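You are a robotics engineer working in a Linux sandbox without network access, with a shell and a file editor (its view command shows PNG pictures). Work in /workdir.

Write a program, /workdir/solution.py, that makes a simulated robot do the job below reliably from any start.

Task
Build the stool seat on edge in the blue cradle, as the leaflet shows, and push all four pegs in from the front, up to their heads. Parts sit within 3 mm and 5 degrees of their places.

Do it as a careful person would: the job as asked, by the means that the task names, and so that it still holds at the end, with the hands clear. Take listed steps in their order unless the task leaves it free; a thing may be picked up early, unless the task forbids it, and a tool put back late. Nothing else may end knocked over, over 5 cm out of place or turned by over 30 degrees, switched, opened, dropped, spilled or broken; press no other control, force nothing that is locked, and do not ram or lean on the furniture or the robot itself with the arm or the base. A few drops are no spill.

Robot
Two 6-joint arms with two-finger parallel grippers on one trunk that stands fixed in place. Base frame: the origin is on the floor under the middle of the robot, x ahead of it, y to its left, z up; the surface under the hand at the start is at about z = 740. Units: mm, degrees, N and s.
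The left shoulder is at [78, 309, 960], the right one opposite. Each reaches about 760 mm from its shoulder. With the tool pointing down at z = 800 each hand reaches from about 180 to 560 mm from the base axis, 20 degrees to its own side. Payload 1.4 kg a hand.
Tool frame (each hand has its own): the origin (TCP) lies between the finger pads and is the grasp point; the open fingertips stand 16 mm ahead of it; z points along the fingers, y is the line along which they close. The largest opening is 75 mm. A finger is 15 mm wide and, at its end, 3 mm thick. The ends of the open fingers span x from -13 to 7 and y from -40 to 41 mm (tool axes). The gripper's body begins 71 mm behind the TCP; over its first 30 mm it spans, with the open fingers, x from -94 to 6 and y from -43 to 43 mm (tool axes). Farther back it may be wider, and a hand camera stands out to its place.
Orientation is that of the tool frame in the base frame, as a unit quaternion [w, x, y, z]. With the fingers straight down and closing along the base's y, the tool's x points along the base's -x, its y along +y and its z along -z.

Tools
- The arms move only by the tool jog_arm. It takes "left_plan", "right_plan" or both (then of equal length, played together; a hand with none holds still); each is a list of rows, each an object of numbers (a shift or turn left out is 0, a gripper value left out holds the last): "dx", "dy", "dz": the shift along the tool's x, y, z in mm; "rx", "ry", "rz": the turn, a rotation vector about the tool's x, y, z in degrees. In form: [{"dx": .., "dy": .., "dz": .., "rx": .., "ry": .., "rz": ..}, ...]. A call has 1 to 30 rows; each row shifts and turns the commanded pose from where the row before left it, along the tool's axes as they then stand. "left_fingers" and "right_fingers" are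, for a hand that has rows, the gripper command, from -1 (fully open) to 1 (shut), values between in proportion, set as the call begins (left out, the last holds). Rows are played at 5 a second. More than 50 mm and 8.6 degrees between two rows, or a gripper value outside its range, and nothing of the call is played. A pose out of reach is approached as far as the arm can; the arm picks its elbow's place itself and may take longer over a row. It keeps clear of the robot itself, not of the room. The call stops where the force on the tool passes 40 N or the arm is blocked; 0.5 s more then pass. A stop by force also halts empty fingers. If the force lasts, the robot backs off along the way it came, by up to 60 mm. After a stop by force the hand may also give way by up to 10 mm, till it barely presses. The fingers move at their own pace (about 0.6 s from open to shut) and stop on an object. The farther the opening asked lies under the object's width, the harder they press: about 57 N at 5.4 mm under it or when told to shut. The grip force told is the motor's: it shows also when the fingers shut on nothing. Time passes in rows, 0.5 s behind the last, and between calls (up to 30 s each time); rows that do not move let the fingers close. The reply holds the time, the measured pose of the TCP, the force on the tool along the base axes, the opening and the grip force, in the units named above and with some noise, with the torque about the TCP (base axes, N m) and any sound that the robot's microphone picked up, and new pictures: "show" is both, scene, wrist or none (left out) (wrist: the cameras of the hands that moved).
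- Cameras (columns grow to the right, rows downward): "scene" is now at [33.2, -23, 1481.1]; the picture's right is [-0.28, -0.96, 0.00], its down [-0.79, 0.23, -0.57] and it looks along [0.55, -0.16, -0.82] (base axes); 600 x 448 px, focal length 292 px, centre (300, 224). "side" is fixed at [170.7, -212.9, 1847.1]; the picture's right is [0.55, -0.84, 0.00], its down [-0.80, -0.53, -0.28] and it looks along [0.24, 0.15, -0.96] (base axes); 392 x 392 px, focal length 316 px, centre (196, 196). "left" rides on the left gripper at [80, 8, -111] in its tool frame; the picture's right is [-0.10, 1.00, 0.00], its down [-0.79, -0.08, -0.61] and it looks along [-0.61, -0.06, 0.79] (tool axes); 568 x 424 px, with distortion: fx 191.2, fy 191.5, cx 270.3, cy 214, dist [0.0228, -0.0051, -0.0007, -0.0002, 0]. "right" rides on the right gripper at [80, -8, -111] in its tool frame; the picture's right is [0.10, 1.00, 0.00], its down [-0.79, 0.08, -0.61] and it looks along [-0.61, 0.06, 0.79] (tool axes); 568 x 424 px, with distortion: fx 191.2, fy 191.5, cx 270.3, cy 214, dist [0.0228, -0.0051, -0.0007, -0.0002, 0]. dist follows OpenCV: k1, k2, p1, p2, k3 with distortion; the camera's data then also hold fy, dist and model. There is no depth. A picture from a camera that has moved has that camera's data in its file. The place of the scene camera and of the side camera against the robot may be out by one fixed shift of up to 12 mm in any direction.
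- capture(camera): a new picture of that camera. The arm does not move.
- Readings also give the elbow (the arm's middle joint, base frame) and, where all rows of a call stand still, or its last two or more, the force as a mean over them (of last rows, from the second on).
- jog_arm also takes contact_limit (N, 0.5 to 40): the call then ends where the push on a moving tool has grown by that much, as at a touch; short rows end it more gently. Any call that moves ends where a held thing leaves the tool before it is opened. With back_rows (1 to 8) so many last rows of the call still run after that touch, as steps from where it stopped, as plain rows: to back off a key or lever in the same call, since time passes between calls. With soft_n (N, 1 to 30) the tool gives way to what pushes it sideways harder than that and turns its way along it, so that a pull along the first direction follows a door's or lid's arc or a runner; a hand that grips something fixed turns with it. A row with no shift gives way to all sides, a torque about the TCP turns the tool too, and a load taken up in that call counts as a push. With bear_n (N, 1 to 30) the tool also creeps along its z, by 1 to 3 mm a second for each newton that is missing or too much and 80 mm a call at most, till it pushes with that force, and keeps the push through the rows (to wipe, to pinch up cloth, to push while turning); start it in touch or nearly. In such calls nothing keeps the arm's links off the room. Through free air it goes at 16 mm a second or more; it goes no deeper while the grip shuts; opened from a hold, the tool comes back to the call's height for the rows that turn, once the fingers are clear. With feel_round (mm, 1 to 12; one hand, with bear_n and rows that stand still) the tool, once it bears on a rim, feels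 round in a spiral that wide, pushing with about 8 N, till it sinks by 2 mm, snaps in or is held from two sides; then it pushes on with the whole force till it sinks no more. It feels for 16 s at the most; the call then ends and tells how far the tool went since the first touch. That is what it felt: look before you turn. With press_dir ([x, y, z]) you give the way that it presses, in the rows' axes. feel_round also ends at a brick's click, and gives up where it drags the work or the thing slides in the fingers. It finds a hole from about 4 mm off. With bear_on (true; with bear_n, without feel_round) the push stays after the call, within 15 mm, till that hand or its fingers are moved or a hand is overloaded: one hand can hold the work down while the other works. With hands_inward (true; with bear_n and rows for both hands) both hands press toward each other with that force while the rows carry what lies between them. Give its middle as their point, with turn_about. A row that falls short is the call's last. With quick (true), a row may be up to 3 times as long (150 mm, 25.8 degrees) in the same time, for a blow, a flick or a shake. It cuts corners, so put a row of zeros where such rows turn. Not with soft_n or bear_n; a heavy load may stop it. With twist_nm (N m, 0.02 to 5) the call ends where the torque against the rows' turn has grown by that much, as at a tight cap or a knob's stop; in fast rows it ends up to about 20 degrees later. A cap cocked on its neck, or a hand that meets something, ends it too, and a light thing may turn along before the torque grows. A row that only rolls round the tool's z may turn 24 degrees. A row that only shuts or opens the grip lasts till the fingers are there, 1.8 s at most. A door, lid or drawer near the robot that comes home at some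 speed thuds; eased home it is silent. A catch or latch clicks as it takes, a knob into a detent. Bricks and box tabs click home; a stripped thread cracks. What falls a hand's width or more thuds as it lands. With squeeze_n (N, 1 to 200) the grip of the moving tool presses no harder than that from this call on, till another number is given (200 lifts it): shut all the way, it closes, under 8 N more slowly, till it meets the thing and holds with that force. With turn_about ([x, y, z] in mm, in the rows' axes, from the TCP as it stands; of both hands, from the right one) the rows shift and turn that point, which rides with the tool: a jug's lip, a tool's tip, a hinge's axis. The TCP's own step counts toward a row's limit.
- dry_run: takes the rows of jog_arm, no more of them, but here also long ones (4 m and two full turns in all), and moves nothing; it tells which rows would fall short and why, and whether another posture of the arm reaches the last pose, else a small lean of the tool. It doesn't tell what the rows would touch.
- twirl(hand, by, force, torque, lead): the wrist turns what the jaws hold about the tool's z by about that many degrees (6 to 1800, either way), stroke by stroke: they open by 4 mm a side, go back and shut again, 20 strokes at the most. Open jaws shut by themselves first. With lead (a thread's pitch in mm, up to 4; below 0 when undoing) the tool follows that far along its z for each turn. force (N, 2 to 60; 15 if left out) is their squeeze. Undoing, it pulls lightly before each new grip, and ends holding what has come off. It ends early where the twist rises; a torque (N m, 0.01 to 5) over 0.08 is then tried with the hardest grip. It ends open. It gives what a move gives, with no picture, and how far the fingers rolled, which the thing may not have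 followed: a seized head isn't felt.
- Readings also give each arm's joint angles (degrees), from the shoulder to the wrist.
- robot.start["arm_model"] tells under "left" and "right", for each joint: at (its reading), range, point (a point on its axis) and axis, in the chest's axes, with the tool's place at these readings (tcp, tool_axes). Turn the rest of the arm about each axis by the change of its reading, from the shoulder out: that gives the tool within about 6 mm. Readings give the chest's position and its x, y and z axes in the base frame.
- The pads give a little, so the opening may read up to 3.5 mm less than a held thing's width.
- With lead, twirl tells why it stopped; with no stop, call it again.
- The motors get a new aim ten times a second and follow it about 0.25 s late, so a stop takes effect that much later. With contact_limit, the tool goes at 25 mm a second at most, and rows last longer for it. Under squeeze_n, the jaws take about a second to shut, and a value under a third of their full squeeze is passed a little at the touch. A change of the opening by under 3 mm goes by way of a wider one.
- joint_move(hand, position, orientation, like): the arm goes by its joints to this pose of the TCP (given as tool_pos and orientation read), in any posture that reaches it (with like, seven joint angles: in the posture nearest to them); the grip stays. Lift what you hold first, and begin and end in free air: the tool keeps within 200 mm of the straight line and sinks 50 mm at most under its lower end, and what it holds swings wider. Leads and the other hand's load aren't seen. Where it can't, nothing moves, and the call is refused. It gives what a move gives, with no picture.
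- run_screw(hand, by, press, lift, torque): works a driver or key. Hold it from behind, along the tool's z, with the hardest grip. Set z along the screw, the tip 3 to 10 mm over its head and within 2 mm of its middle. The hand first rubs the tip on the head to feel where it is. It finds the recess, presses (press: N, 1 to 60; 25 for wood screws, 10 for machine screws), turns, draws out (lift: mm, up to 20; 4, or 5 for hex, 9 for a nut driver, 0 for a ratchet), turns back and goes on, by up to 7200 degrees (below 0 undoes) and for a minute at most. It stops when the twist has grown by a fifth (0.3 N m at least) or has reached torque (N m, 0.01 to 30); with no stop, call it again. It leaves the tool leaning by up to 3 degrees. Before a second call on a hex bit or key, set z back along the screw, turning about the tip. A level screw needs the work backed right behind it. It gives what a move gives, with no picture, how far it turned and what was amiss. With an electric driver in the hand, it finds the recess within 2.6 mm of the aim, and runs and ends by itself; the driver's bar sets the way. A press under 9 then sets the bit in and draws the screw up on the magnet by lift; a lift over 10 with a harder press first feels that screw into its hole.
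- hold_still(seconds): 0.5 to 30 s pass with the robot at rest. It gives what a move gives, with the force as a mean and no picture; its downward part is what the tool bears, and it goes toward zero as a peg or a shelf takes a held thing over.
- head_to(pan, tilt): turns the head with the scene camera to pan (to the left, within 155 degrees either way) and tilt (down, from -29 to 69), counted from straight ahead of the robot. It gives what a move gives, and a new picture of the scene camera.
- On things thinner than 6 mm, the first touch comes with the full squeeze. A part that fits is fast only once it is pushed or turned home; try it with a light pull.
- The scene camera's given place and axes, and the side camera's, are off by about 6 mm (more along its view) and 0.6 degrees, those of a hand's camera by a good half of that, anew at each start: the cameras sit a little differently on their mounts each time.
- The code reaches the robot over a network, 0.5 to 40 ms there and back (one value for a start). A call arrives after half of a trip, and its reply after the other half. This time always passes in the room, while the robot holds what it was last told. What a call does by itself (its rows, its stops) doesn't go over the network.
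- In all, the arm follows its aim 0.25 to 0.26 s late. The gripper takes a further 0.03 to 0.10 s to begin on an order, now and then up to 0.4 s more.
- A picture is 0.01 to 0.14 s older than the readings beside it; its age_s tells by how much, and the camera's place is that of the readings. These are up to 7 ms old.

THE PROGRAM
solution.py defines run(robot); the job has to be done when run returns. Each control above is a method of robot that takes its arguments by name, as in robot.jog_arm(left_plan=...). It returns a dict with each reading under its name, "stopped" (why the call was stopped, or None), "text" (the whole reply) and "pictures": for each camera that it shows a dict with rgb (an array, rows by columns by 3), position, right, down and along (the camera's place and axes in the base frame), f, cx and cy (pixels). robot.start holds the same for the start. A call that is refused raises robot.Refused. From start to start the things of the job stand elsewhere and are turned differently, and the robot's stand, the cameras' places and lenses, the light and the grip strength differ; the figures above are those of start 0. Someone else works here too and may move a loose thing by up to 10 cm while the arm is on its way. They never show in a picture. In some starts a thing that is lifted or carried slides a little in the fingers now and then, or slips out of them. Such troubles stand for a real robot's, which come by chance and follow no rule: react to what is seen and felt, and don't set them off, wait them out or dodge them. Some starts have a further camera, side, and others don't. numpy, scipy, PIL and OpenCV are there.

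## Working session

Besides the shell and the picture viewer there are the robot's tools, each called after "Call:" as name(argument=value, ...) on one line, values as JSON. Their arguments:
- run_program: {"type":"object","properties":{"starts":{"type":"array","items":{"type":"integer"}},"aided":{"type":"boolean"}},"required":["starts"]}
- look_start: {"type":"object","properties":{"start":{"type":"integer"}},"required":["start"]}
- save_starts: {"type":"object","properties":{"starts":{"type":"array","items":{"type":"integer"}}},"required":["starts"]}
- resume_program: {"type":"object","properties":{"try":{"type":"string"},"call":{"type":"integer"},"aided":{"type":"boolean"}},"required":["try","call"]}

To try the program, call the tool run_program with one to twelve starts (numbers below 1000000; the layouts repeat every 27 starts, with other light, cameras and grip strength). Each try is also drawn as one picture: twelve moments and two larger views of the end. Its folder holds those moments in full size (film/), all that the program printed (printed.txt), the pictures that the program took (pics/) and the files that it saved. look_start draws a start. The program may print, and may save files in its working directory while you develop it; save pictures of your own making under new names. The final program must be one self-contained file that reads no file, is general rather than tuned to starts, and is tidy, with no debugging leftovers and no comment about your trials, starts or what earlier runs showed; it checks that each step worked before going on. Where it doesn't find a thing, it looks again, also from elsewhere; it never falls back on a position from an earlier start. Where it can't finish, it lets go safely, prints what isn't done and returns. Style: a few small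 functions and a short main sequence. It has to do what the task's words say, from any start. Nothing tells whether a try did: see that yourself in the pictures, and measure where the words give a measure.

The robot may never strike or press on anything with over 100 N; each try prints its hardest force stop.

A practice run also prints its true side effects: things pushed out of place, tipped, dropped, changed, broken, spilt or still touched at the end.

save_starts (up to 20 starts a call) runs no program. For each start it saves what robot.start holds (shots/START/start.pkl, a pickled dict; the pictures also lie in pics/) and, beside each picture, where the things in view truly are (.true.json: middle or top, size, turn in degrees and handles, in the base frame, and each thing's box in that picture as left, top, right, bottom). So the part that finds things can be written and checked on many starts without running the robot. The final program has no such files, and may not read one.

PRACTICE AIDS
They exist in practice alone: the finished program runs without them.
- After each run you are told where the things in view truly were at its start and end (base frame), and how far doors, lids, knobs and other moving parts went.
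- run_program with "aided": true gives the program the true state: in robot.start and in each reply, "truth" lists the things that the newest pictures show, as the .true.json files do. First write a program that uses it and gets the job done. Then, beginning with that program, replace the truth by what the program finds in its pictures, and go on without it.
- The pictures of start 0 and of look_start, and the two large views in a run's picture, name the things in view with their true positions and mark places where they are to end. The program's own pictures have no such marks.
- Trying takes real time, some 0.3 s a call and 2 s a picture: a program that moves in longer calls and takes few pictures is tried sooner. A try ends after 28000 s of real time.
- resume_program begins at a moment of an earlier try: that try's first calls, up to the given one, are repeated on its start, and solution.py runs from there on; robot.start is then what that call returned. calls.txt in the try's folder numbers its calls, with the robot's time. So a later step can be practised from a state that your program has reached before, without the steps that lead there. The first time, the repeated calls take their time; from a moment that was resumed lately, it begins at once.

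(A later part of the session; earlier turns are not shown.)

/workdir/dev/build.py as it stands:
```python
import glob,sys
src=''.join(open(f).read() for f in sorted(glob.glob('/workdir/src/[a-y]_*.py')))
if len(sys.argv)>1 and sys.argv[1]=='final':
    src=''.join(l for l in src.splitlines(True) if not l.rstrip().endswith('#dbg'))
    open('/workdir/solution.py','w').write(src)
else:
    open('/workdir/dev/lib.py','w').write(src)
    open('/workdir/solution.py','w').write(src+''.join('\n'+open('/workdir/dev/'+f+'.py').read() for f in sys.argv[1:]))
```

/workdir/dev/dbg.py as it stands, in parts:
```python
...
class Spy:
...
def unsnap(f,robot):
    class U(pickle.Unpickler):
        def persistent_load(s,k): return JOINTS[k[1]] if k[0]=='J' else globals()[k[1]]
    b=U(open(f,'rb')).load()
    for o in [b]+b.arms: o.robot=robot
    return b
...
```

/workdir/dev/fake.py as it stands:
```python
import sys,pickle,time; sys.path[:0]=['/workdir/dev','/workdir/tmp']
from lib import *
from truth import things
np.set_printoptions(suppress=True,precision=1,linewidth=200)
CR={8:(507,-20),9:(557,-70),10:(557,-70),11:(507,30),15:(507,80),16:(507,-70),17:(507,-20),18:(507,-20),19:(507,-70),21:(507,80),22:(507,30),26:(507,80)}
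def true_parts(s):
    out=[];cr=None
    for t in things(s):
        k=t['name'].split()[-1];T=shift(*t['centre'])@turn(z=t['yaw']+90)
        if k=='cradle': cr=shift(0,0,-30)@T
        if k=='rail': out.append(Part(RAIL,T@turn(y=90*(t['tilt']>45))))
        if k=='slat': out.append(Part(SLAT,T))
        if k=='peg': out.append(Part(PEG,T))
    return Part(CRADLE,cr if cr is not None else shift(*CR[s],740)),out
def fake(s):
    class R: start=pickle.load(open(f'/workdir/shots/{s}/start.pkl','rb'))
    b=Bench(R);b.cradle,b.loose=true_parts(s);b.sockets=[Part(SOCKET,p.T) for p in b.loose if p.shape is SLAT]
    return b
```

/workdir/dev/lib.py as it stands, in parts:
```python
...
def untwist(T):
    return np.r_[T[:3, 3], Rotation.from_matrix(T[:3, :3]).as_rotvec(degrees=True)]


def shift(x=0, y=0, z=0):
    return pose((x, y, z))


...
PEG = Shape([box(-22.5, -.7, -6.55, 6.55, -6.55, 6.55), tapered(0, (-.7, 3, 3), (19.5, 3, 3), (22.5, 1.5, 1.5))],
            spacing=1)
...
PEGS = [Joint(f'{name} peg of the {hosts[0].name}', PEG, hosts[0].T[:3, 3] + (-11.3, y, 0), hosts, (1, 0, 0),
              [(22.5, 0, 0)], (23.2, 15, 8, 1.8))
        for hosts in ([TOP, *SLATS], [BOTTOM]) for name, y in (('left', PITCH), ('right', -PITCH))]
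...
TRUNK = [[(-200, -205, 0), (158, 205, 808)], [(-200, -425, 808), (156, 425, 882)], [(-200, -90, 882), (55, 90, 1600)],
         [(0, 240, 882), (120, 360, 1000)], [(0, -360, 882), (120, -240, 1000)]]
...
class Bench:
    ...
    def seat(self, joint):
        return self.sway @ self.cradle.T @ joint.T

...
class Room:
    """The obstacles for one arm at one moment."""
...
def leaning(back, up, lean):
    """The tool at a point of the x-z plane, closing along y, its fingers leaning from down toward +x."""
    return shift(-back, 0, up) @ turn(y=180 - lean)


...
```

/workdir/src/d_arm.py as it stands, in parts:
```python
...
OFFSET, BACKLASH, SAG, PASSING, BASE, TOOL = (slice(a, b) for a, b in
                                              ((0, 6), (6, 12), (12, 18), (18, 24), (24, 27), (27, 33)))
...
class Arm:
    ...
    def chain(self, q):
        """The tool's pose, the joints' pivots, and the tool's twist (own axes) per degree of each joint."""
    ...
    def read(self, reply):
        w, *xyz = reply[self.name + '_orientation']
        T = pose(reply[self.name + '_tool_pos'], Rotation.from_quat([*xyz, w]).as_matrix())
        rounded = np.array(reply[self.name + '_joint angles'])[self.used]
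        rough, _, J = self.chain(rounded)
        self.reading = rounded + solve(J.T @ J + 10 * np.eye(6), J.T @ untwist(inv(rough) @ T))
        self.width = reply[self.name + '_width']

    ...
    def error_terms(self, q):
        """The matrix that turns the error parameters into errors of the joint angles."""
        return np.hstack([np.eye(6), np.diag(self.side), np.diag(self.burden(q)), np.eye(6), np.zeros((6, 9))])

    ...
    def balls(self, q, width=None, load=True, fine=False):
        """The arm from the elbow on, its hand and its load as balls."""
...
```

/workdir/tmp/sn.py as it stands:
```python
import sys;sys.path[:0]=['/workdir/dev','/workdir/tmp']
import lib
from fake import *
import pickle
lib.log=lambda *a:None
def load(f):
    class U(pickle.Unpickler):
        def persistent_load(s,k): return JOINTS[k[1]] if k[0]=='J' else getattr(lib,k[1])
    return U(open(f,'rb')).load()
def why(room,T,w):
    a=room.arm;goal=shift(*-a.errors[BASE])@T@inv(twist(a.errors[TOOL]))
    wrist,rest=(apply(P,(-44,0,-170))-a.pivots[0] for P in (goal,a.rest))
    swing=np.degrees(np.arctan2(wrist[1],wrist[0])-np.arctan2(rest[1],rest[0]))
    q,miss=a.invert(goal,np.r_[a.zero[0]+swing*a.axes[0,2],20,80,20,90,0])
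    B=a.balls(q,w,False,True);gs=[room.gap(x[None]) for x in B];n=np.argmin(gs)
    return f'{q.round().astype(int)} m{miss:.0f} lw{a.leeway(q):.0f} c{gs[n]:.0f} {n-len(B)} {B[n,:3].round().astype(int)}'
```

View /workdir/runs/050_start57/film.png

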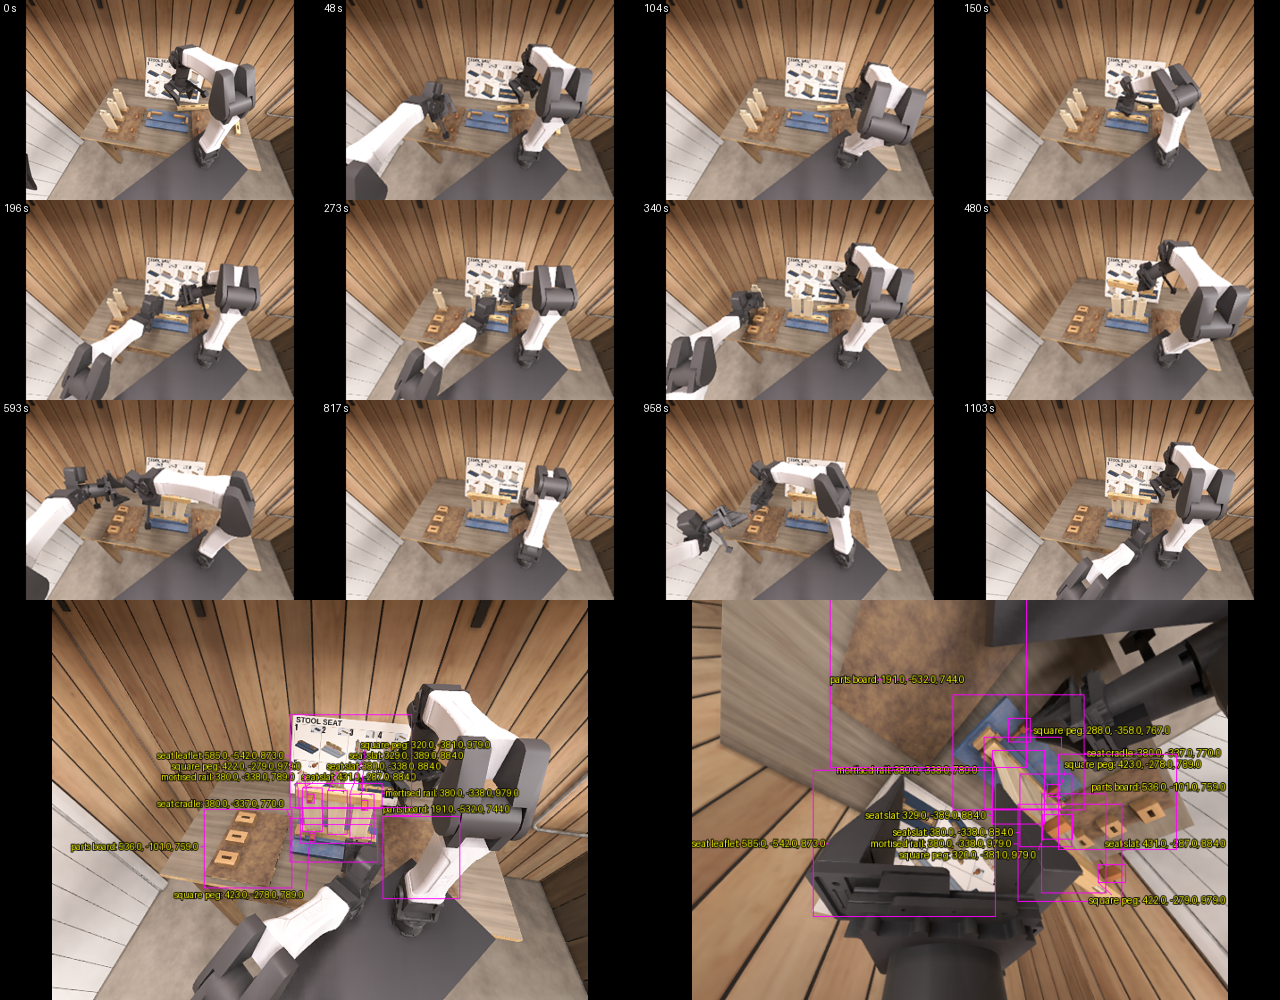

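```bash
cd /workdir; ls -t dev | head -20; grep -l dry_run dev/*.py; f=$(ls -t dev/x*.py | head -1); cat $f; sed -n 1269,1280p runs/050_start57/fits.txt | cut -c1-200; tail -n +395 runs/050_start57/calls.txt | head -12 | cut -c1-160
```

```text
lib.py
x3.py
x11.py
x10.py
__pycache__
dbg.py
xs.py
x2.py
x1.py
x9.py
fake.py
x8.py
x7.py
x6.py
x5.py
x4.py
replay.py
build.py
geo0.py
base2.py
dev/x2.py
dev/x3.py
import re
def run(robot):
    b=Bench(Spy(robot));out=[]
    for a in b.arms: park(b,a)
    b.cradle=Part(CRADLE,shift(380,-337,740)@turn(z=-45))
    def test(a,name,qs,vals):
        path=np.vstack([np.linspace(a.aim,qs[0],30-len(qs)+2)[1:],qs[1:]])
        P=[a.chain(q)[0] for q in [a.aim,*path]]
        rows=[dict(zip(('dx','dy','dz','rx','ry','rz'),untwist(inv(x)@y).tolist())) for x,y in zip(P,P[1:])]
        try: t=robot.dry_run(**{a.name+'_plan':rows})['text']
        except robot.Refused as e: t='refused '+str(e)
        m=re.search(r'short: row ([\d, ]+) \(row \d+: ([^;]*); short by ([\d.]+)',t)
        if m:
            r=[int(x)-(len(rows)-len(qs)+1) for x in m.group(1).split(',')]
            t=f'{[vals[k] if k>=0 else None for k in r]} {m.group(2)} {m.group(3)}'
            if r[0]>=0: out.append((a.name,qs[r[0]],float(m.group(3)),m.group(2)))
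        log(name,qs[0].round(),qs[-1].round(),t[:200].replace('\n',' | '))
    j=PEGS[3];backs=list(range(10,75,5))
    for a,leans,q0 in ((b.arms[1],(24,26,27,28,29,30,31,32,35,38),(0,0,140,10,110,35.)),(b.arms[0],(50,54,58,62,66),(75,70,50,10,115,18.))):
        for l in leans:
            qs=[]
            for back in backs:
                T=shift(*-back*b.way(j))@b.seat(j)@leaning(20.5,12,l)
                qs.append(a.invert(T,np.array(q0))[0])
            test(a,f'{a.name} l{l}',np.array(qs),backs)
    pickle.dump(out,open('dry.pkl','wb'))
right_torque: [0.1, 0.17, 0.0]
right_width: 74.9
right_gripper_force: 0.0
right_joint angles: [-63.6, 29.0, 0.0, 119.0, 47.6, 29.8, -55.7]
right_elbow: [126.0, -432.4, 1189.4]
left joints allow a turn about the tool's z of: [40.0, 0.0]
chest position: [0.0, -0.1, 959.8]
chest axes: [[1.0, 0.0, 0.0], [0.0, 1.0, 0.0], [0.0, 0.0, 1.0]]
head pan, tilt: [-34.3, 49.8] [ 75.95  72.75  53.79  -6.47 115.95  12.25] [ 77.62  68.24  63.01 -13.29 118.71  13.1 ]
!! t else insert)(bench, joint)
    ~~~~~~~~~~~~~~~~~~~~~~~~~~~~~~~~~~~~~~~~~~~~~~~~^^^^^^^^^^^^^^
  File "solution.py", line 1519, in insert
395 976.6 s jog_arm
396 978.6 s jog_arm
397 983.1 s jog_arm
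398 983.9 s jog_arm
399 985.0 s jog_arm
400 986.5 s jog_arm
401 987.9 s jog_arm
402 988.6 s jog_arm
403 994.1 s jog_arm
404 994.8 s jog_arm
405 999.9 s jog_arm
406 1000.6 s jog_arm
```

```bash
cd /workdir/tmp; export OMP_NUM_THREADS=1 OPENBLAS_NUM_THREADS=1; cat > l8.py <<'E'
from sn import *
b=load('/workdir/runs/050_start57/snap_402.pkl')
j=PEGS[3];print(b.arms[0].limits.T, b.arms[0].errors[BASE])
for a in b.arms:
  room=Room(b,a,more=[(PEG,b.seat(j))],floor=0,alone=True)
  for lean in (30,38,45,52,56,60,64,68):
    g=leaning(21.5,7,lean)
    print(a.name,lean,*[why(room,b.seat(j)@shift(x=-t)@g,20) for t in (6,30,48)],sep=' | ')
E
python3 l8.py
```

```text
[[-148.  -88.    2.  -88.    2. -118.]
 [ 173.  118.  175.   88.  178.  118.]] [-18.8   3.4   7.2]
left | 30 | [ 71  78  27  45 103  23] m93 lw20 c8 -8 [ 165 -176  841] | [ 72  78  27  46 103  25] m73 lw20 c-2 -8 [ 155 -178  843] | [ 73  78  27  46 104  25] m59 lw20 c-10 -8 [ 147 -179  845]
left | 38 | [ 72  79  27  37 106  22] m66 lw20 c13 -8 [ 170 -197  827] | [ 73  79  27  38 107  23] m47 lw20 c2 -8 [ 159 -198  829] | [ 74  79  27  39 108  24] m33 lw20 c-7 -8 [ 150 -199  831]
left | 45 | [ 73  81  27  30 110  21] m45 lw20 c17 -144 [ 286 -315  777] | [ 74  79  31  29 110  22] m25 lw27 c5 -8 [ 162 -215  815] | [ 75  83  20  35 111  23] m77 lw6 c-3 -8 [ 154 -220  820]
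left | 52 | [ 74  79  34  18 112  19] m23 lw31 c10 -269 [ 285 -357  795] | [ 75  91   8  32 114  20] m3 lw-17 c12 -269 [ 274 -365  795] | [ 76  77  38  18 114  21] m0 lw35 c3 -8 [ 155 -229  801]
left | 56 | [ 74  81  32  14 114  18] m13 lw29 c2 -269 [ 288 -368  797] | [ 76  80  34  14 115  19] m0 lw30 c10 -149 [ 289 -353  797] | [ 76  73  48   7 116  19] m0 lw44 c6 -9 [ 157 -238  816]
left | 60 | [ 75  90  17  16 116  16] m2 lw1 c3 -259 [ 285 -376  791] | [ 76  76  44   3 117  17] m0 lw40 c10 -149 [ 289 -353  798] | [ 77  71  55  -2 118  18] m0 lw46 c7 -9 [ 156 -238  806]
left | 64 | [ 75  84  33   3 117  15] m0 lw30 c3 -145 [ 300 -364  782] | [ 76  75  51  -6 118  15] m0 lw42 c10 -2 [ 161 -191  943] | [ 77  70  60 -11 119  16] m0 lw47 c2 -12 [ 169 -250  903]
left | 68 | [ 76  81  41  -7 119  13] m0 lw36 c1 -8 [ 189 -261  761] | [ 77  74  56 -15 120  13] m0 lw43 c-5 -2 [ 155 -183  928] | [ 78  70  65 -19 121  14] m0 lw47 c-8 -2 [ 143 -170  929]
right | 30 | [ -7   3 153   0 108  33] m0 lw20 c-21 -1 [ 290 -335  978] | [ -3  -1 157   2 109  37] m0 lw16 c2 -1 [ 274 -316  977] | [  1  -4 159   3 111  41] m0 lw14 c1 -8 [ 155 -251  855]
right | 38 | [ -3   1 159 -10 114  35] m0 lw14 c2 -1 [ 272 -317  974] | [  2  -3 162  -7 116  39] m0 lw11 c9 -8 [ 162 -259  836] | [  6  -6 164  -4 118  44] m0 lw9 c-4 -8 [ 150 -246  836]
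right | 45 | [  1   1 164 -20 120  35] m0 lw9 c3 -269 [ 292 -384  793] | [  7  -3 167 -16 123  41] m0 lw6 c6 -8 [ 160 -256  819] | [ 12  -5 168 -12 126  46] m0 lw5 c-7 -8 [ 147 -244  819]
right | 52 | [  5   4 169 -33 127  35] m0 lw4 c3 -267 [ 288 -380  788] | [ 11   1 171 -27 130  42] m0 lw2 c4 -3 [ 134 -285 1040] | [ 17  -2 172 -21 134  48] m0 lw1 c-5 -8 [ 145 -242  802]
right | 56 | [  7   8 171 -42 130  35] m0 lw2 c3 -267 [ 289 -381  789] | [ 14   4 173 -35 135  42] m0 lw-0 c-3 -3 [ 131 -281 1032] | [ 20   2 174 -28 138  49] m0 lw-1 c-7 -2 [ 138 -268  988]
right | 60 | [ 10  14 173 -52 134  34] m0 lw-0 c-1 -3 [ 142 -287 1019] | [ 17  10 175 -44 139  42] m0 lw-2 c-10 -3 [ 130 -277 1024] | [ 23   6 175 -34 143  51] m0 lw-2 c-13 -2 [ 132 -264  979]
right | 64 | [ 12  21 175 -64 138  33] m1 lw-2 c-6 -2 [ 140 -283  957] | [ 20  17 175 -55 144  42] m12 lw-2 c-9 -3 [ 134 -270 1014] | [ 26  12 175 -42 148  51] m10 lw-2 c-15 -3 [ 126 -261 1021]
right | 68 | [ 14  30 175 -78 142  32] m9 lw-2 c-9 -2 [ 137 -280  944] | [ 23  25 175 -67 148  41] m20 lw-2 c-12 -2 [ 134 -265  951] | [ 29  19 175 -51 153  52] m15 lw-2 c-17 -2 [ 129 -254  960]
```

```bash
cd /workdir; ls runs | tail -14; for d in runs/047* runs/048*; do echo == $d; grep -E "^(left|right) " $d/fits.txt | cut -c1-230 | head -40; done
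```

```text
046_start93
046_start94
046_start95
046_start96
047_start3
048_start3
049_start3
049_start30
049_start57
049_start84
050_start3
050_start30
050_start57
050_start84
== runs/047_start3
right peg of the top rail l25 [-11. -15. 116.  58. 104.  31.] [  4. -28. 123.  68. 109.  46.] every row is in reach
right peg of the top rail l32 [ -8. -20. 121.  53. 109.  33.] [ 10. -31. 126.  65. 116.  50.] every row is in reach
right peg of the top rail l38 [ -5. -25. 126.  48. 113.  33.] [ 15. -34. 129.  64. 122.  54.] every row is in reach
right peg of the top rail l45 [ -1. -29. 131.  42. 119.  34.] [ 22. -37. 132.  63. 131.  59.] every row is in reach
right peg of the top rail l52 [  3. -34. 137.  36. 126.  34.] [ 29. -38. 135.  63. 139.  65.] every row is in reach
right peg of the bottom rail l25 [-11.   2. 149.   8. 104.  31.] [  4. -11. 160.  14. 109.  46.] right hand would fall short: row 27 (row 27: the arm would meet the robot's body; short by 4.0 mm and 0.0 degrees; no clear posture r
right peg of the bottom rail l32 [ -8.  -1. 154.  -0. 109.  33.] [ 10. -14. 164.  10. 116.  50.] right hand would fall short: row 23, 24, 25, 26, 27 (row 23: the arm would meet the robot's body; short by 9.0 mm and 0.0 degrees; no
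right peg of the bottom rail l38 [ -5.  -2. 159.  -8. 113.  33.] [ 15. -15. 167.   7. 122.  54.] right hand would fall short: row 22, 23, 24, 25, 26, 27 (row 22: the arm would meet the robot's body; short by 4.0 mm and 0.0 degrees
right peg of the bottom rail l45 [ -1.  -2. 164. -18. 119.  34.] [ 22. -14. 170.   3. 131.  59.] right hand would fall short: row 22, 23, 24, 25, 26, 27 (row 22: the arm would meet the robot's body; short by 7.0 mm and 0.0 degrees
right peg of the bottom rail l52 [  3.   1. 169. -31. 126.  34.] [ 29. -10. 171.  -1. 139.  65.] right hand would fall short: row 22, 23, 24, 25, 26, 27 (row 22: the arm would meet the robot's body; short by 9.0 mm and 0.0 degrees
== runs/048_start3
right l24 [-10.   1. 149.   9. 103.  33.] [  1.  -9. 158.  14. 107.  44.] every row is in reach
right l26 [ -9.   0. 151.   7. 105.  33.] [  3. -10. 159.  12. 109.  44.] [70] the arm would meet the robot's body 5.0
right l27 [ -9.  -0. 152.   6. 106.  33.] [  3. -10. 160.  12. 110.  45.] [60, 65, 70] the arm would meet the robot's body 4.0
right l28 [ -8.  -1. 153.   5. 106.  33.] [  4. -11. 161.  11. 111.  45.] [55, 60, 65, 70] the arm would meet the robot's body 4.0
right l29 [ -8.  -1. 153.   4. 107.  34.] [  5. -11. 161.  10. 112.  46.] [50, 55, 60, 65, 70] the arm would meet the robot's body 5.0
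right l30 [ -7.  -2. 154.   3. 108.  34.] [  5. -12. 162.  10. 113.  46.] [40, 45, 50, 55, 60, 65, 70] the arm would meet the robot's body 4.0
right l31 [ -7.  -2. 155.   2. 109.  34.] [  6. -12. 162.   9. 114.  47.] [35, 40, 45, 50, 55, 60, 65, 70] the arm would meet the robot's body 3.0
right l32 [ -6.  -2. 156.   1. 109.  34.] [  7. -12. 163.   8. 115.  47.] [35, 40, 45, 50, 55, 60, 65, 70] the arm would meet the robot's body 4.0
right l35 [ -5.  -3. 158.  -3. 112.  35.] [  9. -13. 165.   6. 118.  49.] [35, 40, 45, 50, 55, 60, 65, 70] the arm would meet the robot's body 5.0
right l38 [ -3.  -4. 160.  -7. 114.  35.] [ 12. -14. 166.   4. 121.  51.] [30, 35, 40, 45, 50, 55, 60, 65, 70] the arm would meet the robot's body 3.0
left l50 [ 74.  80.  27.  26. 112.  19.] [ 77.  68.  51.  16. 114.  22.] [45, 50, 55, 60, 65, 70] the arm would meet the robot's body 4.0
left l54 [ 74.  81.  27.  21. 113.  18.] [ 77.  65.  59.   6. 116.  20.] [45, 50, 55, 60, 65, 70] the arm would meet the robot's body 4.0
left l58 [ 75.  87.  17.  21. 115.  17.] [ 78.  64.  65.  -2. 117.  19.] [45, 50, 55, 60, 65, 70] the arm would meet the robot's body 4.0
left l62 [ 75.  79.  37.   5. 116.  15.] [ 78.  63.  70. -10. 119.  17.] [70] the arm would meet the robot's body 8.0
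left l66 [ 76.  76.  46.  -5. 118.  14.] [ 79.  63.  74. -19. 121.  15.] [70] the arm would meet the robot's body 4.0
```

```bash
cd /workdir; awk '/call 388 /{f=1} /call 420 /{f=0} f' runs/050_start57/fits.txt | grep -vE "^(left|right)_(ft|torque|width|gripper|orient|elbow)|^chest|^ *File|^t:|^ *[~^]*$|joints allow" | cut -c1-220
```

```text
  call 388 jog_arm t=956.6  [] w=40.1,4.9 
167 fixed q0.69 w482 [-0.5 -0.  -0.1  0.   0.1 -0.1]
167 part q0.80 w30 [-0.1 -1.2 -0.3 -0.1 -0.1 -0.4]
sight True 0.55 [428.52 -41.33 991.75] [1.75 2.79 1.11 1.23 1.2  1.2 ]
miss [ 0.5 -0.4 -1.8 -0.5 -0.2 -0.2]
  call 389 jog_arm t=958.5  [] w=13.3,4.9 
  call 390 jog_arm t=959.4  [] w=13.3,4.9 
  call 391 jog_arm t=961.0  [] w=13.2,34.9 
  call 392 jog_arm t=964.5  [] w=12.9,34.9 
     r e=[ 0.23 -0.11  0.6  -0.19  0.34 -0.07] side=[-1 -1 -1  1 -1 -1] run=[2.9 3.4 4.9 9.6 1.2 3. ] -> [-1.7  0.5 -2.9]
  call 393 jog_arm t=965.3  [] w=12.9,34.9 
168 fixed q0.65 w490 [-0.2  0.1  0.1  0.   0.   0. ]
168 held q0.73 w29 [-0.2  0.2  0.4 -0.3  0.8  0. ]
taken [-0.7  0.3  1.8 -0.3  1.   0. ]
  call 394 jog_arm t=970.7  [] w=12.9,34.9 
     r e=[ 0.38 -0.54  0.49 -0.54  0.14  0.3 ] side=[ 1  1 -1 -1  1 -1] run=[  4.4  22.4   1.5   3.9  25.  101.2] -> [1.  1.2 0.2]
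effort 1.9 False
  call 395 jog_arm t=976.6  [] w=12.9,34.9 
     l e=[-0.16 -0.02  0.62 -0.59 -0.05 -0.09] side=[ 1  1 -1  1  1 -1] run=[56.5 47.6 63.3 36.2 92.8 37.8] -> [ 1.5  1.9 -2.2]
  call 396 jog_arm t=978.6  [] w=12.9,74.9 
  call 397 jog_arm t=983.1  [] w=12.9,74.9 
     r e=[-0.06  0.56 -0.01  0.1  -0.09 -0.55] side=[-1  1  1 -1 -1 -1] run=[24.4 29.3 22.6 31.4 59.2 25.2] -> [-0.7  0.8 -2.2]
  call 398 jog_arm t=983.9  [] w=12.9,74.9 
169 fixed q0.66 w744 [ 2.6 -3.5 -1.8 -0.1  0.1  0.1]
169 near q0.72 w129 [ 0.1 -0.2 -0.9 -0.   0.1  0. ]
  call 399 jog_arm t=985.0  [] w=12.9,74.9 
170 fixed q0.65 w791 [ 0.   0.7 -1.2  0.4  0.4  0.7]
170 near q0.74 w56 [ 0.4  0.1 -0.1 -0.  -0.1 -0.3]
169 held q0.79 w29 [ 0.  -0.1  0.2  0.1 -0.3 -0. ]
     l [-41.6   5.1  -0.8  -0.2  -0.4  -0.1] [41.6  5. ] sway [-0.8 -0.2  0.1  0.1]
170 held q0.86 w39 [-0.5 -0.2  2.  -1.1 -1.1  0.1]
     r [-39.4   5.3  -0.8   0.4  -1.5   0.8] [39.4  5.6] sway [-0.3 -0.1 -0.2 -0.3]
  call 400 jog_arm t=986.5  ['left hand out of reach, approached as far as the arm can'] w=12.9,74.9 
left_tool_pos: [272.4, -336.5, 798.1]
left_joint angles: [77.6, 68.3, 0.0, 63.0, -13.3, 118.7, 13.1]
left hand out of reach, approached as far as the arm can: row 1 (row 1: the arm would meet the robot's body; short by 12.0 mm and 2.0 degrees)
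right_tool_pos: [285.8, -471.5, 840.3]
right_joint angles: [-63.6, 29.0, 0.0, 119.0, 47.6, 29.8, -55.7]
head pan, tilt: [-34.3, 49.8] [ 75.95  72.75  53.79  -6.47 115.95  12.25] [ 77.62  68.24  63.01 -13.29 118.71  13.1 ]
!! t else insert)(bench, joint)
    line_up(bench, joint, arm, eyes)
    arm.settle(short_of(bench, joint, arm, joint.depth + 7), bench.way(joint))
    self.follow([*start[:-1], run_up[0], *run_up, *onward], free=not beyond)
    self.play(aims + aims[-1:])
    raise Setback(f"the {self.name} arm stopped: {reply['stopped'] or 'out of reach'}")
<run_path>.Setback: the left arm stopped: out of reach
  call 401 jog_arm t=987.9  [] w=12.9,74.9 
  call 402 jog_arm t=988.6  ['left hand out of reach, approached as far as the arm can'] w=12.9,74.9 
left_tool_pos: [271.8, -336.0, 796.8]
left_joint angles: [77.7, 68.2, 0.0, 63.0, -12.9, 118.7, 13.1]
left hand out of reach, approached as far as the arm can: row 1 (row 1: the arm would meet the robot's body; short by 25.0 mm and 3.0 degrees)
right_tool_pos: [285.7, -471.5, 840.2]
right_joint angles: [-63.7, 29.0, 0.0, 119.0, 47.6, 29.8, -55.7]
head pan, tilt: [-34.3, 49.8] [ 80.46  59.63  77.48 -21.03 121.82  15.31] [ 77.67  68.24  63.01 -12.9  118.7   13.1 ]
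## right peg of the bottom rail None
SNAP call 402
effort 1.9 False
  call 403 jog_arm t=994.1  [] w=12.9,74.9 
     r e=[-0.1  -0.2   0.39 -0.25  0.    0.12] side=[ 1  1 -1  1  1 -1] run=[28.8 16.3 23.1 32.1 59.8  9.1] -> [-0.8  0.1 -0.8]
  call 404 jog_arm t=994.8  ['left hand out of reach, approached as far as the arm can'] w=12.9,74.9 
left_tool_pos: [270.7, -335.8, 797.3]
left_joint angles: [77.7, 68.1, 0.0, 63.1, -12.9, 118.7, 13.1]
left hand out of reach, approached as far as the arm can: row 1 (row 1: the arm would meet the robot's body; short by 38.0 mm and 3.0 degrees)
right_tool_pos: [241.6, -475.3, 1001.5]
right_joint angles: [-39.1, 3.1, 0.0, 96.4, 79.5, 90.0, -29.4]
head pan, tilt: [-34.3, 49.8] [ 76.71  65.54  60.86 -10.63 116.89  14.41] [ 77.75  68.11  63.14 -12.88 118.7   13.1 ]
     l e=[ 0.5   0.33  1.08 -0.78  0.69 -0.39] side=[-1 -1 -1  1 -1  1] run=[0.2 0.3 1.  0.8 0.5 0.3] -> [-4.6  3.5 -8.3]
  call 405 jog_arm t=999.9  [] w=12.9,74.9 
     r e=[ 0.09  0.26  0.04 -0.31  0.07 -0.02] side=[-1 -1  1 -1 -1 -1] run=[33.5  7.9 42.3 30.8 58.1 59.5] -> [ 0.3 -0.3 -1.2]
  call 406 jog_arm t=1000.6  [] w=12.9,74.9 
171 fixed q0.68 w571 [ 0.8 -2.9 -1.5  0.1  0.1  0.1]
171 near q0.73 w121 [ 0.2  0.  -0.3  0.  -0.  -0. ]
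  call 407 jog_arm t=1001.8  [] w=12.9,74.9 
172 fixed q0.59 w635 [-1.8 -0.8  0.1 -0.   0.1 -0.6]
172 near q0.78 w57 [ 0.3  0.3 -0.1  0.1 -0.1 -0.1]
171 held q0.74 w20 [ 0.1  0.   0.   0.2  0.1 -0.1]
     l [-49.3   1.3  -8.4   0.6   0.4  -0.1] [49.3  8.5] sway [-0.4  0.   0.  -0. ]
172 held q0.92 w30 [-0.7  0.1  0.6 -0.1 -0.   0.2]
     r [-48.4   1.4  -8.1   0.8   0.4  -0.1] [48.4  8.2] sway [-0.1 -0.1 -0.1 -0.1]
  call 408 jog_arm t=1003.2  ['left hand out of reach, approached as far as the arm can'] w=12.9,74.9 
left_tool_pos: [266.3, -329.1, 786.8]
left_joint angles: [78.0, 68.0, 0.0, 64.7, -12.5, 118.7, 13.5]
left hand out of reach, approached as far as the arm can: row 1 (row 1: the arm would meet the robot's body; short by 9.0 mm and 1.0 degrees)
right_tool_pos: [233.7, -463.5, 897.5]
right_joint angles: [-73.1, -4.9, 0.0, 138.9, 48.2, 31.6, -89.0]
head pan, tilt: [-34.3, 49.8] [ 76.3   72.98  53.48  -6.84 116.53  12.1 ] [ 77.98  67.97  64.72 -12.49 118.7   13.5 ]
!! t else insert)(bench, joint)
    line_up(bench, joint, arm, eyes)
    arm.settle(short_of(bench, joint, arm, joint.depth + 7), bench.way(joint))
    self.follow([*start[:-1], run_up[0], *run_up, *onward], free=not beyond)
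    self.play(aims + aims[-1:])
    raise Setback(f"the {self.name} arm stopped: {reply['stopped'] or 'out of reach'}")
<run_path>.Setback: the left arm stopped: out of reach
  call 409 jog_arm t=1004.5  [] w=12.9,74.9 
  call 410 jog_arm t=1005.3  ['left hand out of reach, approached as far as the arm can'] w=12.9,74.9 
left_tool_pos: [265.6, -329.5, 787.2]
left_joint angles: [78.0, 68.0, 0.0, 64.7, -12.4, 118.7, 13.6]
left hand out of reach, approached as far as the arm can: row 1 (row 1: the arm would meet the robot's body; short by 26.0 mm and 4.0 degrees)
right_tool_pos: [233.6, -463.4, 897.4]
right_joint angles: [-73.1, -4.9, 0.0, 139.0, 48.2, 31.6, -89.0]
head pan, tilt: [-34.3, 49.8] [ 80.75  59.54  79.03 -20.46 121.78  15.89] [ 78.04  67.93  64.68 -12.4  118.69  13.59]
## right peg of the bottom rail None
SNAP call 410
effort 1.8 False
  call 411 jog_arm t=1009.2  [] w=12.9,74.9 
     r e=[ 0.08  0.19  0.24 -0.18  0.11  0.26] side=[ 1  1 -1  1  1  1] run=[33.8  7.7 43.  31.3 57.9 59.1] -> [ 0.   0.3 -1.8]
  call 412 jog_arm t=1009.9  ['left hand out of reach, approached as far as the arm can'] w=12.9,74.9 
left_tool_pos: [265.5, -329.3, 787.4]
left_joint angles: [78.1, 67.9, 0.0, 64.7, -12.4, 118.7, 13.6]
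left hand out of reach, approached as far as the arm can: row 1 (row 1: the arm would meet the robot's body; short by 16.0 mm and 1.0 degrees)
right_tool_pos: [244.4, -474.9, 1001.9]
right_joint angles: [-38.6, 3.3, 0.0, 96.1, 79.5, 90.0, -29.5]
head pan, tilt: [-34.3, 49.8] [ 77.08  67.57  60.69 -10.38 117.24  12.49] [ 78.05  67.88  64.73 -12.38 118.72  13.59]
     l e=[ 0.44  0.02  2.61 -0.38  0.35  0.18] side=[-1  0 -1  1 -1 -1] run=[0.3 0.1 2.6 0.4 0.2 0.1] -> [ -6.6  10.5 -16.5]
  call 413 jog_arm t=1014.1  [] w=12.9,74.9 
     r e=[ 0.05 -0.23 -0.19  0.46  0.06 -0.13] side=[-1  1  1 -1 -1 -1] run=[32.9 17.  33.8 21.7 42.4 38.2] -> [-0.   0.   1.6]
  call 414 jog_arm t=1014.9  [] w=12.9,74.9 
173 fixed q0.71 w617 [-1.4 -0.4 -0.3 -0.  -0.2 -0.2]
173 near q0.77 w70 [ 0.1 -0.2 -0.7 -0.   0.1 -0. ]
  call 415 jog_arm t=1015.9  [] w=12.9,74.9 
174 fixed q0.54 w362 [ 1.1  0.5  1.1 -0.3  0.1  0.5]
174 near q0.65 w55 [ 0.2 -0.   0.2  0.  -0.1 -0.1]
173 held q0.69 w20 [ 0.1  0.1  0.   0.2 -0.  -0.1]
     l [-57.2   2.5 -18.7   1.3   1.9  -0.4] [57.2 19.4] sway [-0.7 -0.1  0.1  0.1]
174 held q0.14 w17 [-0.2  0.   0.2  0.   0.  -0. ]
     r [-57.2   2.5 -18.7   1.3   1.9  -0.4] [57.2 19.4] sway [-0.1  0.1 -0.1 -0.1]
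  call 416 jog_arm t=1017.4  ['left hand out of reach, approached as far as the arm can'] w=12.9,74.9 
left_tool_pos: [264.9, -329.9, 788.5]
left_joint angles: [78.1, 67.8, 0.0, 64.7, -12.3, 118.6, 13.6]
left hand out of reach, approached as far as the arm can: row 1 (row 1: the arm would meet the robot's body; short by 34.0 mm and 7.0 degrees)
right_tool_pos: [195.1, -447.3, 858.0]
right_joint angles: [-72.0, 12.2, 0.0, 129.6, 58.3, 47.3, -68.0]
head pan, tilt: [-34.3, 49.8] [ 76.34  73.03  52.4   -6.52 116.77  12.28] [ 78.09  67.77  64.7  -12.3  118.61  13.6 ]
!! t else insert)(bench, joint)
    line_up(bench, joint, arm, eyes)
    arm.settle(short_of(bench, joint, arm, joint.depth + 7), bench.way(joint))
    self.follow([*start[:-1], run_up[0], *run_up, *onward], free=not beyond)
    self.play(aims + aims[-1:])
    raise Setback(f"the {self.name} arm stopped: {reply['stopped'] or 'out of reach'}")
<run_path>.Setback: the left arm stopped: out of reach
  call 417 jog_arm t=1018.7  [] w=12.9,74.9 
  call 418 jog_arm t=1019.5  ['left hand out of reach, approached as far as the arm can'] w=12.9,74.9 
left_tool_pos: [264.8, -329.9, 789.0]
left_joint angles: [78.1, 67.7, 0.0, 64.7, -12.3, 118.6, 13.6]
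left hand out of reach, approached as far as the arm can: row 1 (row 1: the arm would meet the robot's body; short by 24.0 mm and 3.0 degrees)
right_tool_pos: [194.9, -447.1, 857.9]
right_joint angles: [-72.1, 12.2, 0.0, 129.6, 58.3, 47.3, -68.0]
head pan, tilt: [-34.3, 49.8] [ 80.83  59.34  79.21 -20.34 121.7   15.88] [ 78.1   67.7   64.74 -12.28 118.61  13.59]
## right peg of the bottom rail None
SNAP call 418
effort 1.9 False
  call 419 jog_arm t=1023.9  [] w=12.9,74.9 
     r e=[-0.18  0.21  0.13 -0.24 -0.08  0.05] side=[1 1 1 1 1 1] run=[32.7  3.5  7.2 21.4 42.2 38.3] -> [ 0.1 -0.8 -1.5]
```

```bash
cd /workdir; cat > dev/x12.py <<'E'
import re
def run(robot):
    b=unsnap('/workdir/runs/050_start57/snap_402.pkl',Spy(robot));a=b.arms[0];a.read(robot.start)
    def test(qs):
        P=[a.chain(q)[0] for q in [a.reading,*qs]]
        rows=[dict(zip(('dx','dy','dz','rx','ry','rz'),untwist(inv(x)@y).tolist())) for x,y in zip(P,P[1:])]
        try: return robot.dry_run(left_plan=rows)['text'][:170].replace('\n',' | ')
        except robot.Refused as e: return 'refused '+str(e)
    print(a.reading)
    print('zero',test([a.reading]))
    for k in range(6):
        for d in (-8,-3,-1,1,3):
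            print(k,d,test([a.reading+np.eye(6)[k]*d]).replace("left hand would fall short: ",'').replace("the arm would meet the robot's",'')[:110])
E
python3 dev/build.py dbg x12
```

```text
(no output)
```

Call:
resume_program(try="050_start57", call=401, aided=true)

```text
start 57: the program ran to its end; ended at 989 s after 31 calls; force stops 0; side effects: seat peg is still touched; picture: runs/051_start57/film.png
truly, at the start (base frame, mm): seat slat middle [512.0, -15.0, 859.0], turned -135.0 degrees; seat slat middle [569.0, -72.0, 859.0], turned -135.0 degrees; seat slat middle [625.0, -128.0, 859.0], turned -135.0 degrees; mortised rail middle [116.0, -720.0, 755.0], turned -52.0 degrees; square peg middle [456.0, -114.0, 756.0], turned -135.0 degrees; square peg middle [199.0, -451.0, 756.0], turned -133.0 degrees; mortised rail middle [355.0, -548.0, 764.0], turned -120.0 degrees; square peg middle [527.0, -185.0, 756.0], turned -135.0 degrees; square peg middle [272.0, -518.0, 756.0], turned -133.0 degrees; seat cradle middle [380.0, -337.0, 770.0], turned -135.0 degrees; parts board middle [191.0, -532.0, 744.0], turned -133.0 degrees; seat leaflet middle [585.0, -542.0, 873.0], turned -135.0 degrees; parts board middle [537.0, -103.0, 759.0], turned -135.0 degrees
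truly, at the end (base frame, mm): seat slat middle [431.0, -287.0, 884.0], turned -135.0 degrees; seat slat middle [380.0, -338.0, 884.0], turned -135.0 degrees; seat slat middle [329.0, -389.0, 884.0], turned -135.0 degrees; mortised rail middle [380.0, -338.0, 789.0], turned 45.0 degrees; square peg middle [320.0, -381.0, 979.0], turned -135.0 degrees; square peg middle [289.0, -346.0, 780.0], turned -48.0 degrees; mortised rail middle [380.0, -338.0, 979.0], turned 45.0 degrees; square peg middle [422.0, -279.0, 979.0], turned -135.0 degrees; square peg middle [423.0, -278.0, 789.0], turned -135.0 degrees; seat cradle middle [380.0, -337.0, 770.0], turned -135.0 degrees; parts board middle [191.0, -532.0, 744.0], turned -133.0 degrees; seat leaflet middle [585.0, -542.0, 873.0], turned -135.0 degrees; parts board middle [536.0, -101.0, 759.0], turned -135.0 degrees
[ 77.65  68.23  62.99 -12.9  118.72  13.09]
zero every row is in reach
0 -8 every row is in reach
0 -3 every row is in reach
0 -1 every row is in reach
0 1 row 1 (row 1:  body; short by 9.0 mm and 1.0 degrees; no clear posture reaches the last pose from here; it doe
0 3 row 1 (row 1:  body; short by 32.0 mm and 3.0 degrees; no clear posture reaches the last pose from here; it do
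1 -8 row 1 (row 1:  body; short by 92.0 mm and 8.0 degrees; no clear posture reaches the last pose from here; it do
1 -3 row 1 (row 1:  body; short by 34.0 mm and 3.0 degrees; no clear posture reaches the last pose from here; it do
1 -1 row 1 (row 1:  body; short by 11.0 mm and 1.0 degrees; no clear posture reaches the last pose from here; it do
1 1 every row is in reach
1 3 every row is in reach
2 -8 row 1 (row 1:  body; short by 66.0 mm and 8.0 degrees; no clear posture reaches the last pose from here; it do
2 -3 row 1 (row 1:  body; short by 23.0 mm and 3.0 degrees; no clear posture reaches the last pose from here; it do
2 -1 row 1 (row 1:  body; short by 7.0 mm and 1.0 degrees; no clear posture reaches the last pose from here; it doe
2 1 every row is in reach
2 3 every row is in reach
3 -8 row 1 (row 1:  body; short by 28.0 mm and 7.0 degrees; no clear posture reaches the last pose from here; it do
3 -3 row 1 (row 1:  body; short by 8.0 mm and 2.0 degrees; no clear posture reaches the last pose from here; it doe
3 -1 every row is in reach
3 1 every row is in reach
3 3 every row is in reach
4 -8 row 1 (row 1:  body; short by 17.0 mm and 6.0 degrees; no clear posture reaches the last pose from here; it do
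4 -3 row 1 (row 1:  body; short by 3.0 mm and 1.0 degrees; no clear posture reaches the last pose from here; it doe
4 -1 every row is in reach
4 1 every row is in reach
4 3 every row is in reach
5 -8 every row is in reach
5 -3 every row is in reach
5 -1 every row is in reach
5 1 every row is in reach
5 3 every row is in reach
```

```bash
cd /workdir; ls runs/051_start57/film runs/050_start57/pics | tail -12; python3 - <<'E'
import cv2,glob
f=sorted(glob.glob('/workdir/runs/051_start57/film/*'))[-1]
im=cv2.imread(f);print(im.shape)
h,w=im.shape[:2]
cv2.imwrite('/workdir/tmp/v.png',cv2.resize(im[int(h*.35):h,int(w*.25):int(w*.85)],None,fx=3,fy=3,interpolation=cv2.INTER_CUBIC))
E
ls runs/050_start57/ov | tail -3
```

```text
00_0s.png
01_43s.png
02_110s.png
03_142s.png
04_185s.png
05_232s.png
06_323s.png
07_403s.png
08_507s.png
09_627s.png
10_863s.png
11_989s.png
(400, 640, 3)
178.jpg
179.jpg
180.jpg
```

View /workdir/tmp/v.png

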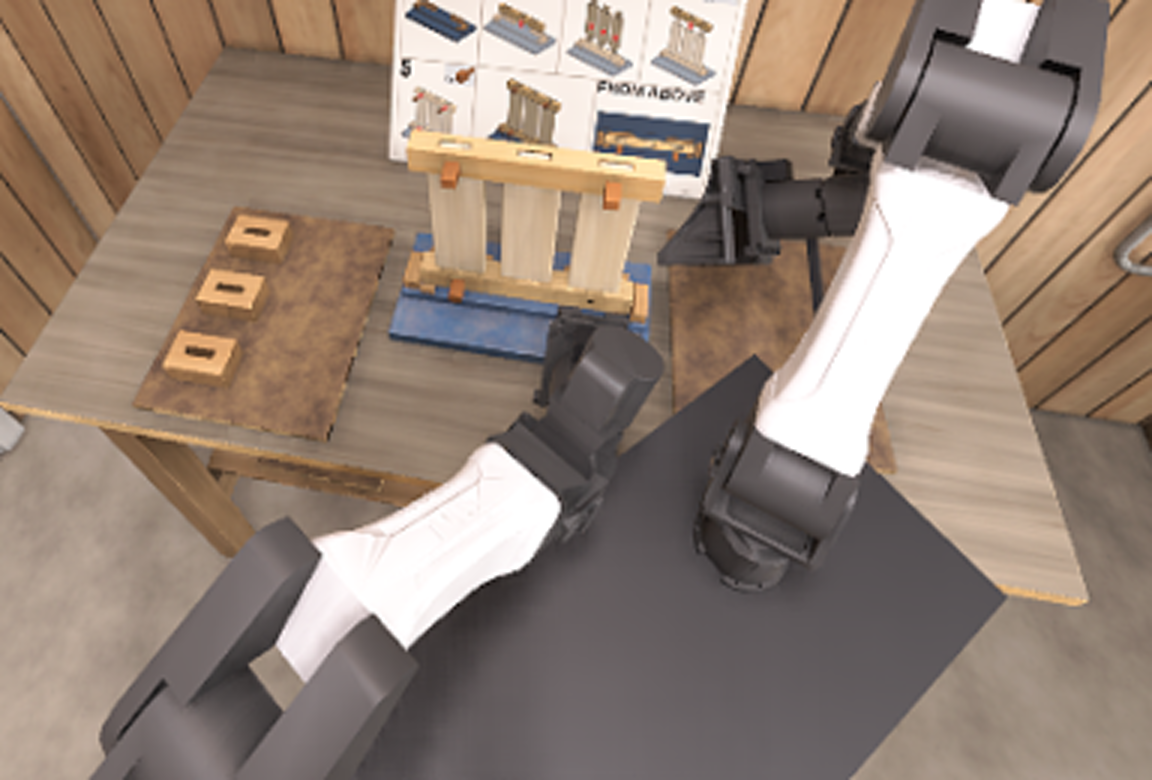

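View /workdir/runs/050_start57/ov/170.jpg

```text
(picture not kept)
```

```bash
cd /workdir/tmp; export OMP_NUM_THREADS=1 OPENBLAS_NUM_THREADS=1; cat > l9.py <<'E'
from sn import *
def plate(a,q):
    e=a.errors.copy();a.errors[:]=0
    B=a.balls(q,13,False,False);a.errors[:]=e
    out=[]
    for lo,hi in np.array(TRUNK,float):
        l=np.abs(B[:,:3]-(lo+hi)/2)-(hi-lo)/2;g=norm(l.clip(0),axis=1)+l.max(1).clip(None,0)-B[:,3]
        for n in np.argsort(g)[:3]: out.append((g[n],n-len(B),B[n].round().astype(int)))
    return ' | '.join(f'{g:.1f} #{n} {b}' for g,n,b in sorted(out,key=lambda o:o[0])[:4])
for s in (3,30,57,84):
    import glob
    b=load(sorted(glob.glob(f'/workdir/runs/050_start{s}/snap_*.pkl'))[0]);print(s,[a.mount[:3,3].round() for a in b.arms],[a.pivots[0].round() for a in b.arms])
b=load('/workdir/runs/050_start57/snap_402.pkl');a=b.arms[0]
print(a.errors.round(1))
q=np.array([77.65,68.23,62.99,-12.9,118.72,13.09])
print('read',plate(a,q));print('true',plate(a,q+a.error_terms(q)@a.errors))
for k,d in ((0,1),(1,-1),(2,-1),(3,-3),(4,-3),(3,3),(1,3),(2,3),(5,-8),(5,3)): print(k,d,plate(a,q+np.eye(6)[k]*d))
b3=fake(3)
for n,q,sh,w in pickle.load(open('/workdir/runs/048_start3/dry.pkl','rb')): print(n,sh,plate(b3.arms[n=='right'],q))
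E
python3 l9.py
```

```text
3 [array([  77.,    6., -106.]), array([  88.,   -6., -114.])] [array([ 60., 300., 919.]), array([  60., -300.,  919.])]
30 [array([  79.,    8., -114.]), array([  83.,  -10., -109.])] [array([ 60., 300., 919.]), array([  60., -300.,  919.])]
57 [array([  82.,    6., -111.]), array([  80.,  -11., -110.])] [array([ 60., 300., 919.]), array([  60., -300.,  919.])]
84 [array([  78.,    6., -104.]), array([  85.,   -8., -112.])] [array([ 60., 300., 919.]), array([  60., -300.,  919.])]
[ -0.2   1.2  -1.4   0.2  -0.1   2.3  -0.2  -0.1   0.    0.   -0.2  -0.1   0.   -0.2  -0.9  -0.2   0.    0.   -0.1  -0.   -0.   -0.1  -0.2  -0.1 -18.8   3.4   7.2  -1.5  -1.4  -0.1  -0.3   0.2   0.1]
read 2.5 #-12 [ 186 -249  902   33] | 10.0 #-10 [ 180 -240  819   14] | 10.4 #-9 [ 176 -236  795   14] | 11.3 #-8 [ 179 -229  769   20]
true -0.6 #-12 [ 188 -247  887   33] | 0.1 #-2 [ 167 -177  929   48] | 5.0 #-1 [ 185 -259  926   48] | 8.2 #-8 [ 176 -227  754   20]
0 1 -5.0 #-12 [ 176 -251  902   33] | 0.5 #-10 [ 171 -242  819   14] | 3.4 #-9 [ 167 -238  795   14] | 4.7 #-1 [ 173 -262  941   48]
1 -1 7.4 #-9 [ 177 -238  804   14] | 8.7 #-12 [ 186 -250  911   33] | 10.5 #-10 [ 180 -243  829   14] | 13.3 #-7 [ 116   43 1062   48]
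2 -1 6.1 #-12 [ 186 -251  907   33] | 9.0 #-9 [ 177 -240  800   14] | 10.9 #-10 [ 181 -244  824   14] | 13.7 #-7 [ 117   41 1058   48]
3 -3 5.2 #-12 [ 186 -251  905   33] | 10.2 #-9 [ 178 -243  798   14] | 11.3 #-10 [ 181 -246  823   14] | 13.7 #-7 [ 117   41 1058   48]
4 -3 2.1 #-12 [ 185 -249  901   33] | 7.9 #-10 [ 178 -241  819   14] | 8.4 #-9 [ 174 -236  795   14] | 10.1 #-8 [ 176 -229  769   20]
3 3 0.2 #-12 [ 185 -247  898   33] | 3.8 #-8 [ 177 -220  766   20] | 8.6 #-10 [ 179 -234  816   14] | 10.8 #-9 [ 175 -228  792   14]
1 3 -12.2 #-2 [ 164 -176  917   48] | -8.1 #-1 [ 182 -258  912   48] | -4.2 #-12 [ 185 -245  873   33] | 2.6 #-8 [ 176 -218  742   20]
2 3 -4.9 #-12 [ 184 -240  886   33] | -0.7 #-8 [ 175 -213  755   20] | 0.4 #-2 [ 163 -172  930   48] | 1.9 #-1 [ 181 -253  925   48]
5 -8 2.5 #-12 [ 186 -249  902   33] | 12.0 #-2 [ 165 -178  941   48] | 13.7 #-7 [ 117   41 1058   48] | 14.5 #-1 [ 183 -260  941   48]
5 3 2.5 #-12 [ 186 -249  902   33] | 7.0 #-10 [ 177 -243  819   14] | 7.3 #-9 [ 172 -239  795   14] | 12.3 #-8 [ 174 -233  768   20]
right 5.0 -14.6 #-8 [ 161 -232  869   20] | 10.6 #-9 [ 180 -239  887   14] | 24.2 #-8 [ 161 -232  869   20] | 29.4 #-10 [ 195 -253  902   14]
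right 4.0 -8.3 #-8 [ 168 -238  867   20] | 16.4 #-9 [ 186 -245  885   14] | 30.1 #-8 [ 168 -238  867   20] | 34.1 #-10 [ 200 -259  900   14]
right 4.0 -5.6 #-8 [ 170 -241  864   20] | 18.8 #-9 [ 189 -248  883   14] | 33.4 #-8 [ 170 -241  864   20] | 35.7 #-10 [ 203 -262  899   14]
right 5.0 -2.8 #-8 [ 173 -244  862   20] | 21.3 #-9 [ 191 -250  881   14] | 36.7 #-8 [ 173 -244  862   20] | 37.3 #-10 [ 205 -264  897   14]
right 4.0 3.5 #-8 [ 179 -250  860   20] | 27.4 #-9 [ 197 -256  879   14] | 42.6 #-10 [ 211 -270  896   14] | 43.4 #-8 [ 179 -250  860   20]
right 3.0 6.3 #-8 [ 182 -253  858   20] | 30.0 #-9 [ 200 -259  877   14] | 44.5 #-10 [ 213 -272  894   14] | 46.9 #-8 [ 182 -253  858   20]
right 4.0 5.6 #-8 [ 182 -252  855   20] | 29.0 #-9 [ 199 -258  875   14] | 43.1 #-10 [ 212 -271  892   14] | 45.9 #-3 [ 182 -303 1070   48]
right 5.0 3.7 #-8 [ 180 -250  848   20] | 26.4 #-9 [ 196 -255  868   14] | 38.7 #-3 [ 175 -299 1067   48] | 39.1 #-10 [ 209 -268  887   14]
right 3.0 5.6 #-8 [ 182 -252  841   20] | 27.5 #-9 [ 198 -256  862   14] | 33.4 #-3 [ 171 -298 1063   48] | 37.7 #-2 [ 202 -297 1024   48]
left 4.0 3.1 #-8 [ 179 -227  812   20] | 9.8 #-9 [ 180 -239  835   14] | 10.7 #-8 [ 179 -227  812   20] | 18.5 #-10 [ 188 -247  857   14]
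left 4.0 3.7 #-8 [ 179 -227  802   20] | 8.3 #-9 [ 178 -237  825   14] | 10.1 #-8 [ 179 -227  802   20] | 15.9 #-10 [ 186 -245  849   14]
left 4.0 7.3 #-9 [ 177 -236  816   14] | 8.3 #-8 [ 179 -227  792   20] | 10.4 #-8 [ 179 -227  792   20] | 13.7 #-10 [ 184 -243  840   14]
left 8.0 -13.6 #-8 [ 162 -210  782   20] | -10.4 #-9 [ 159 -218  806   14] | -5.7 #-10 [ 164 -223  831   14] | -1.0 #-9 [ 159 -218  806   14]
left 4.0 -12.0 #-8 [ 163 -211  772   20] | -7.3 #-12 [ 170 -228  904   33] | -6.9 #-10 [ 163 -222  821   14] | -2.1 #-9 [ 159 -218  797   14]
```

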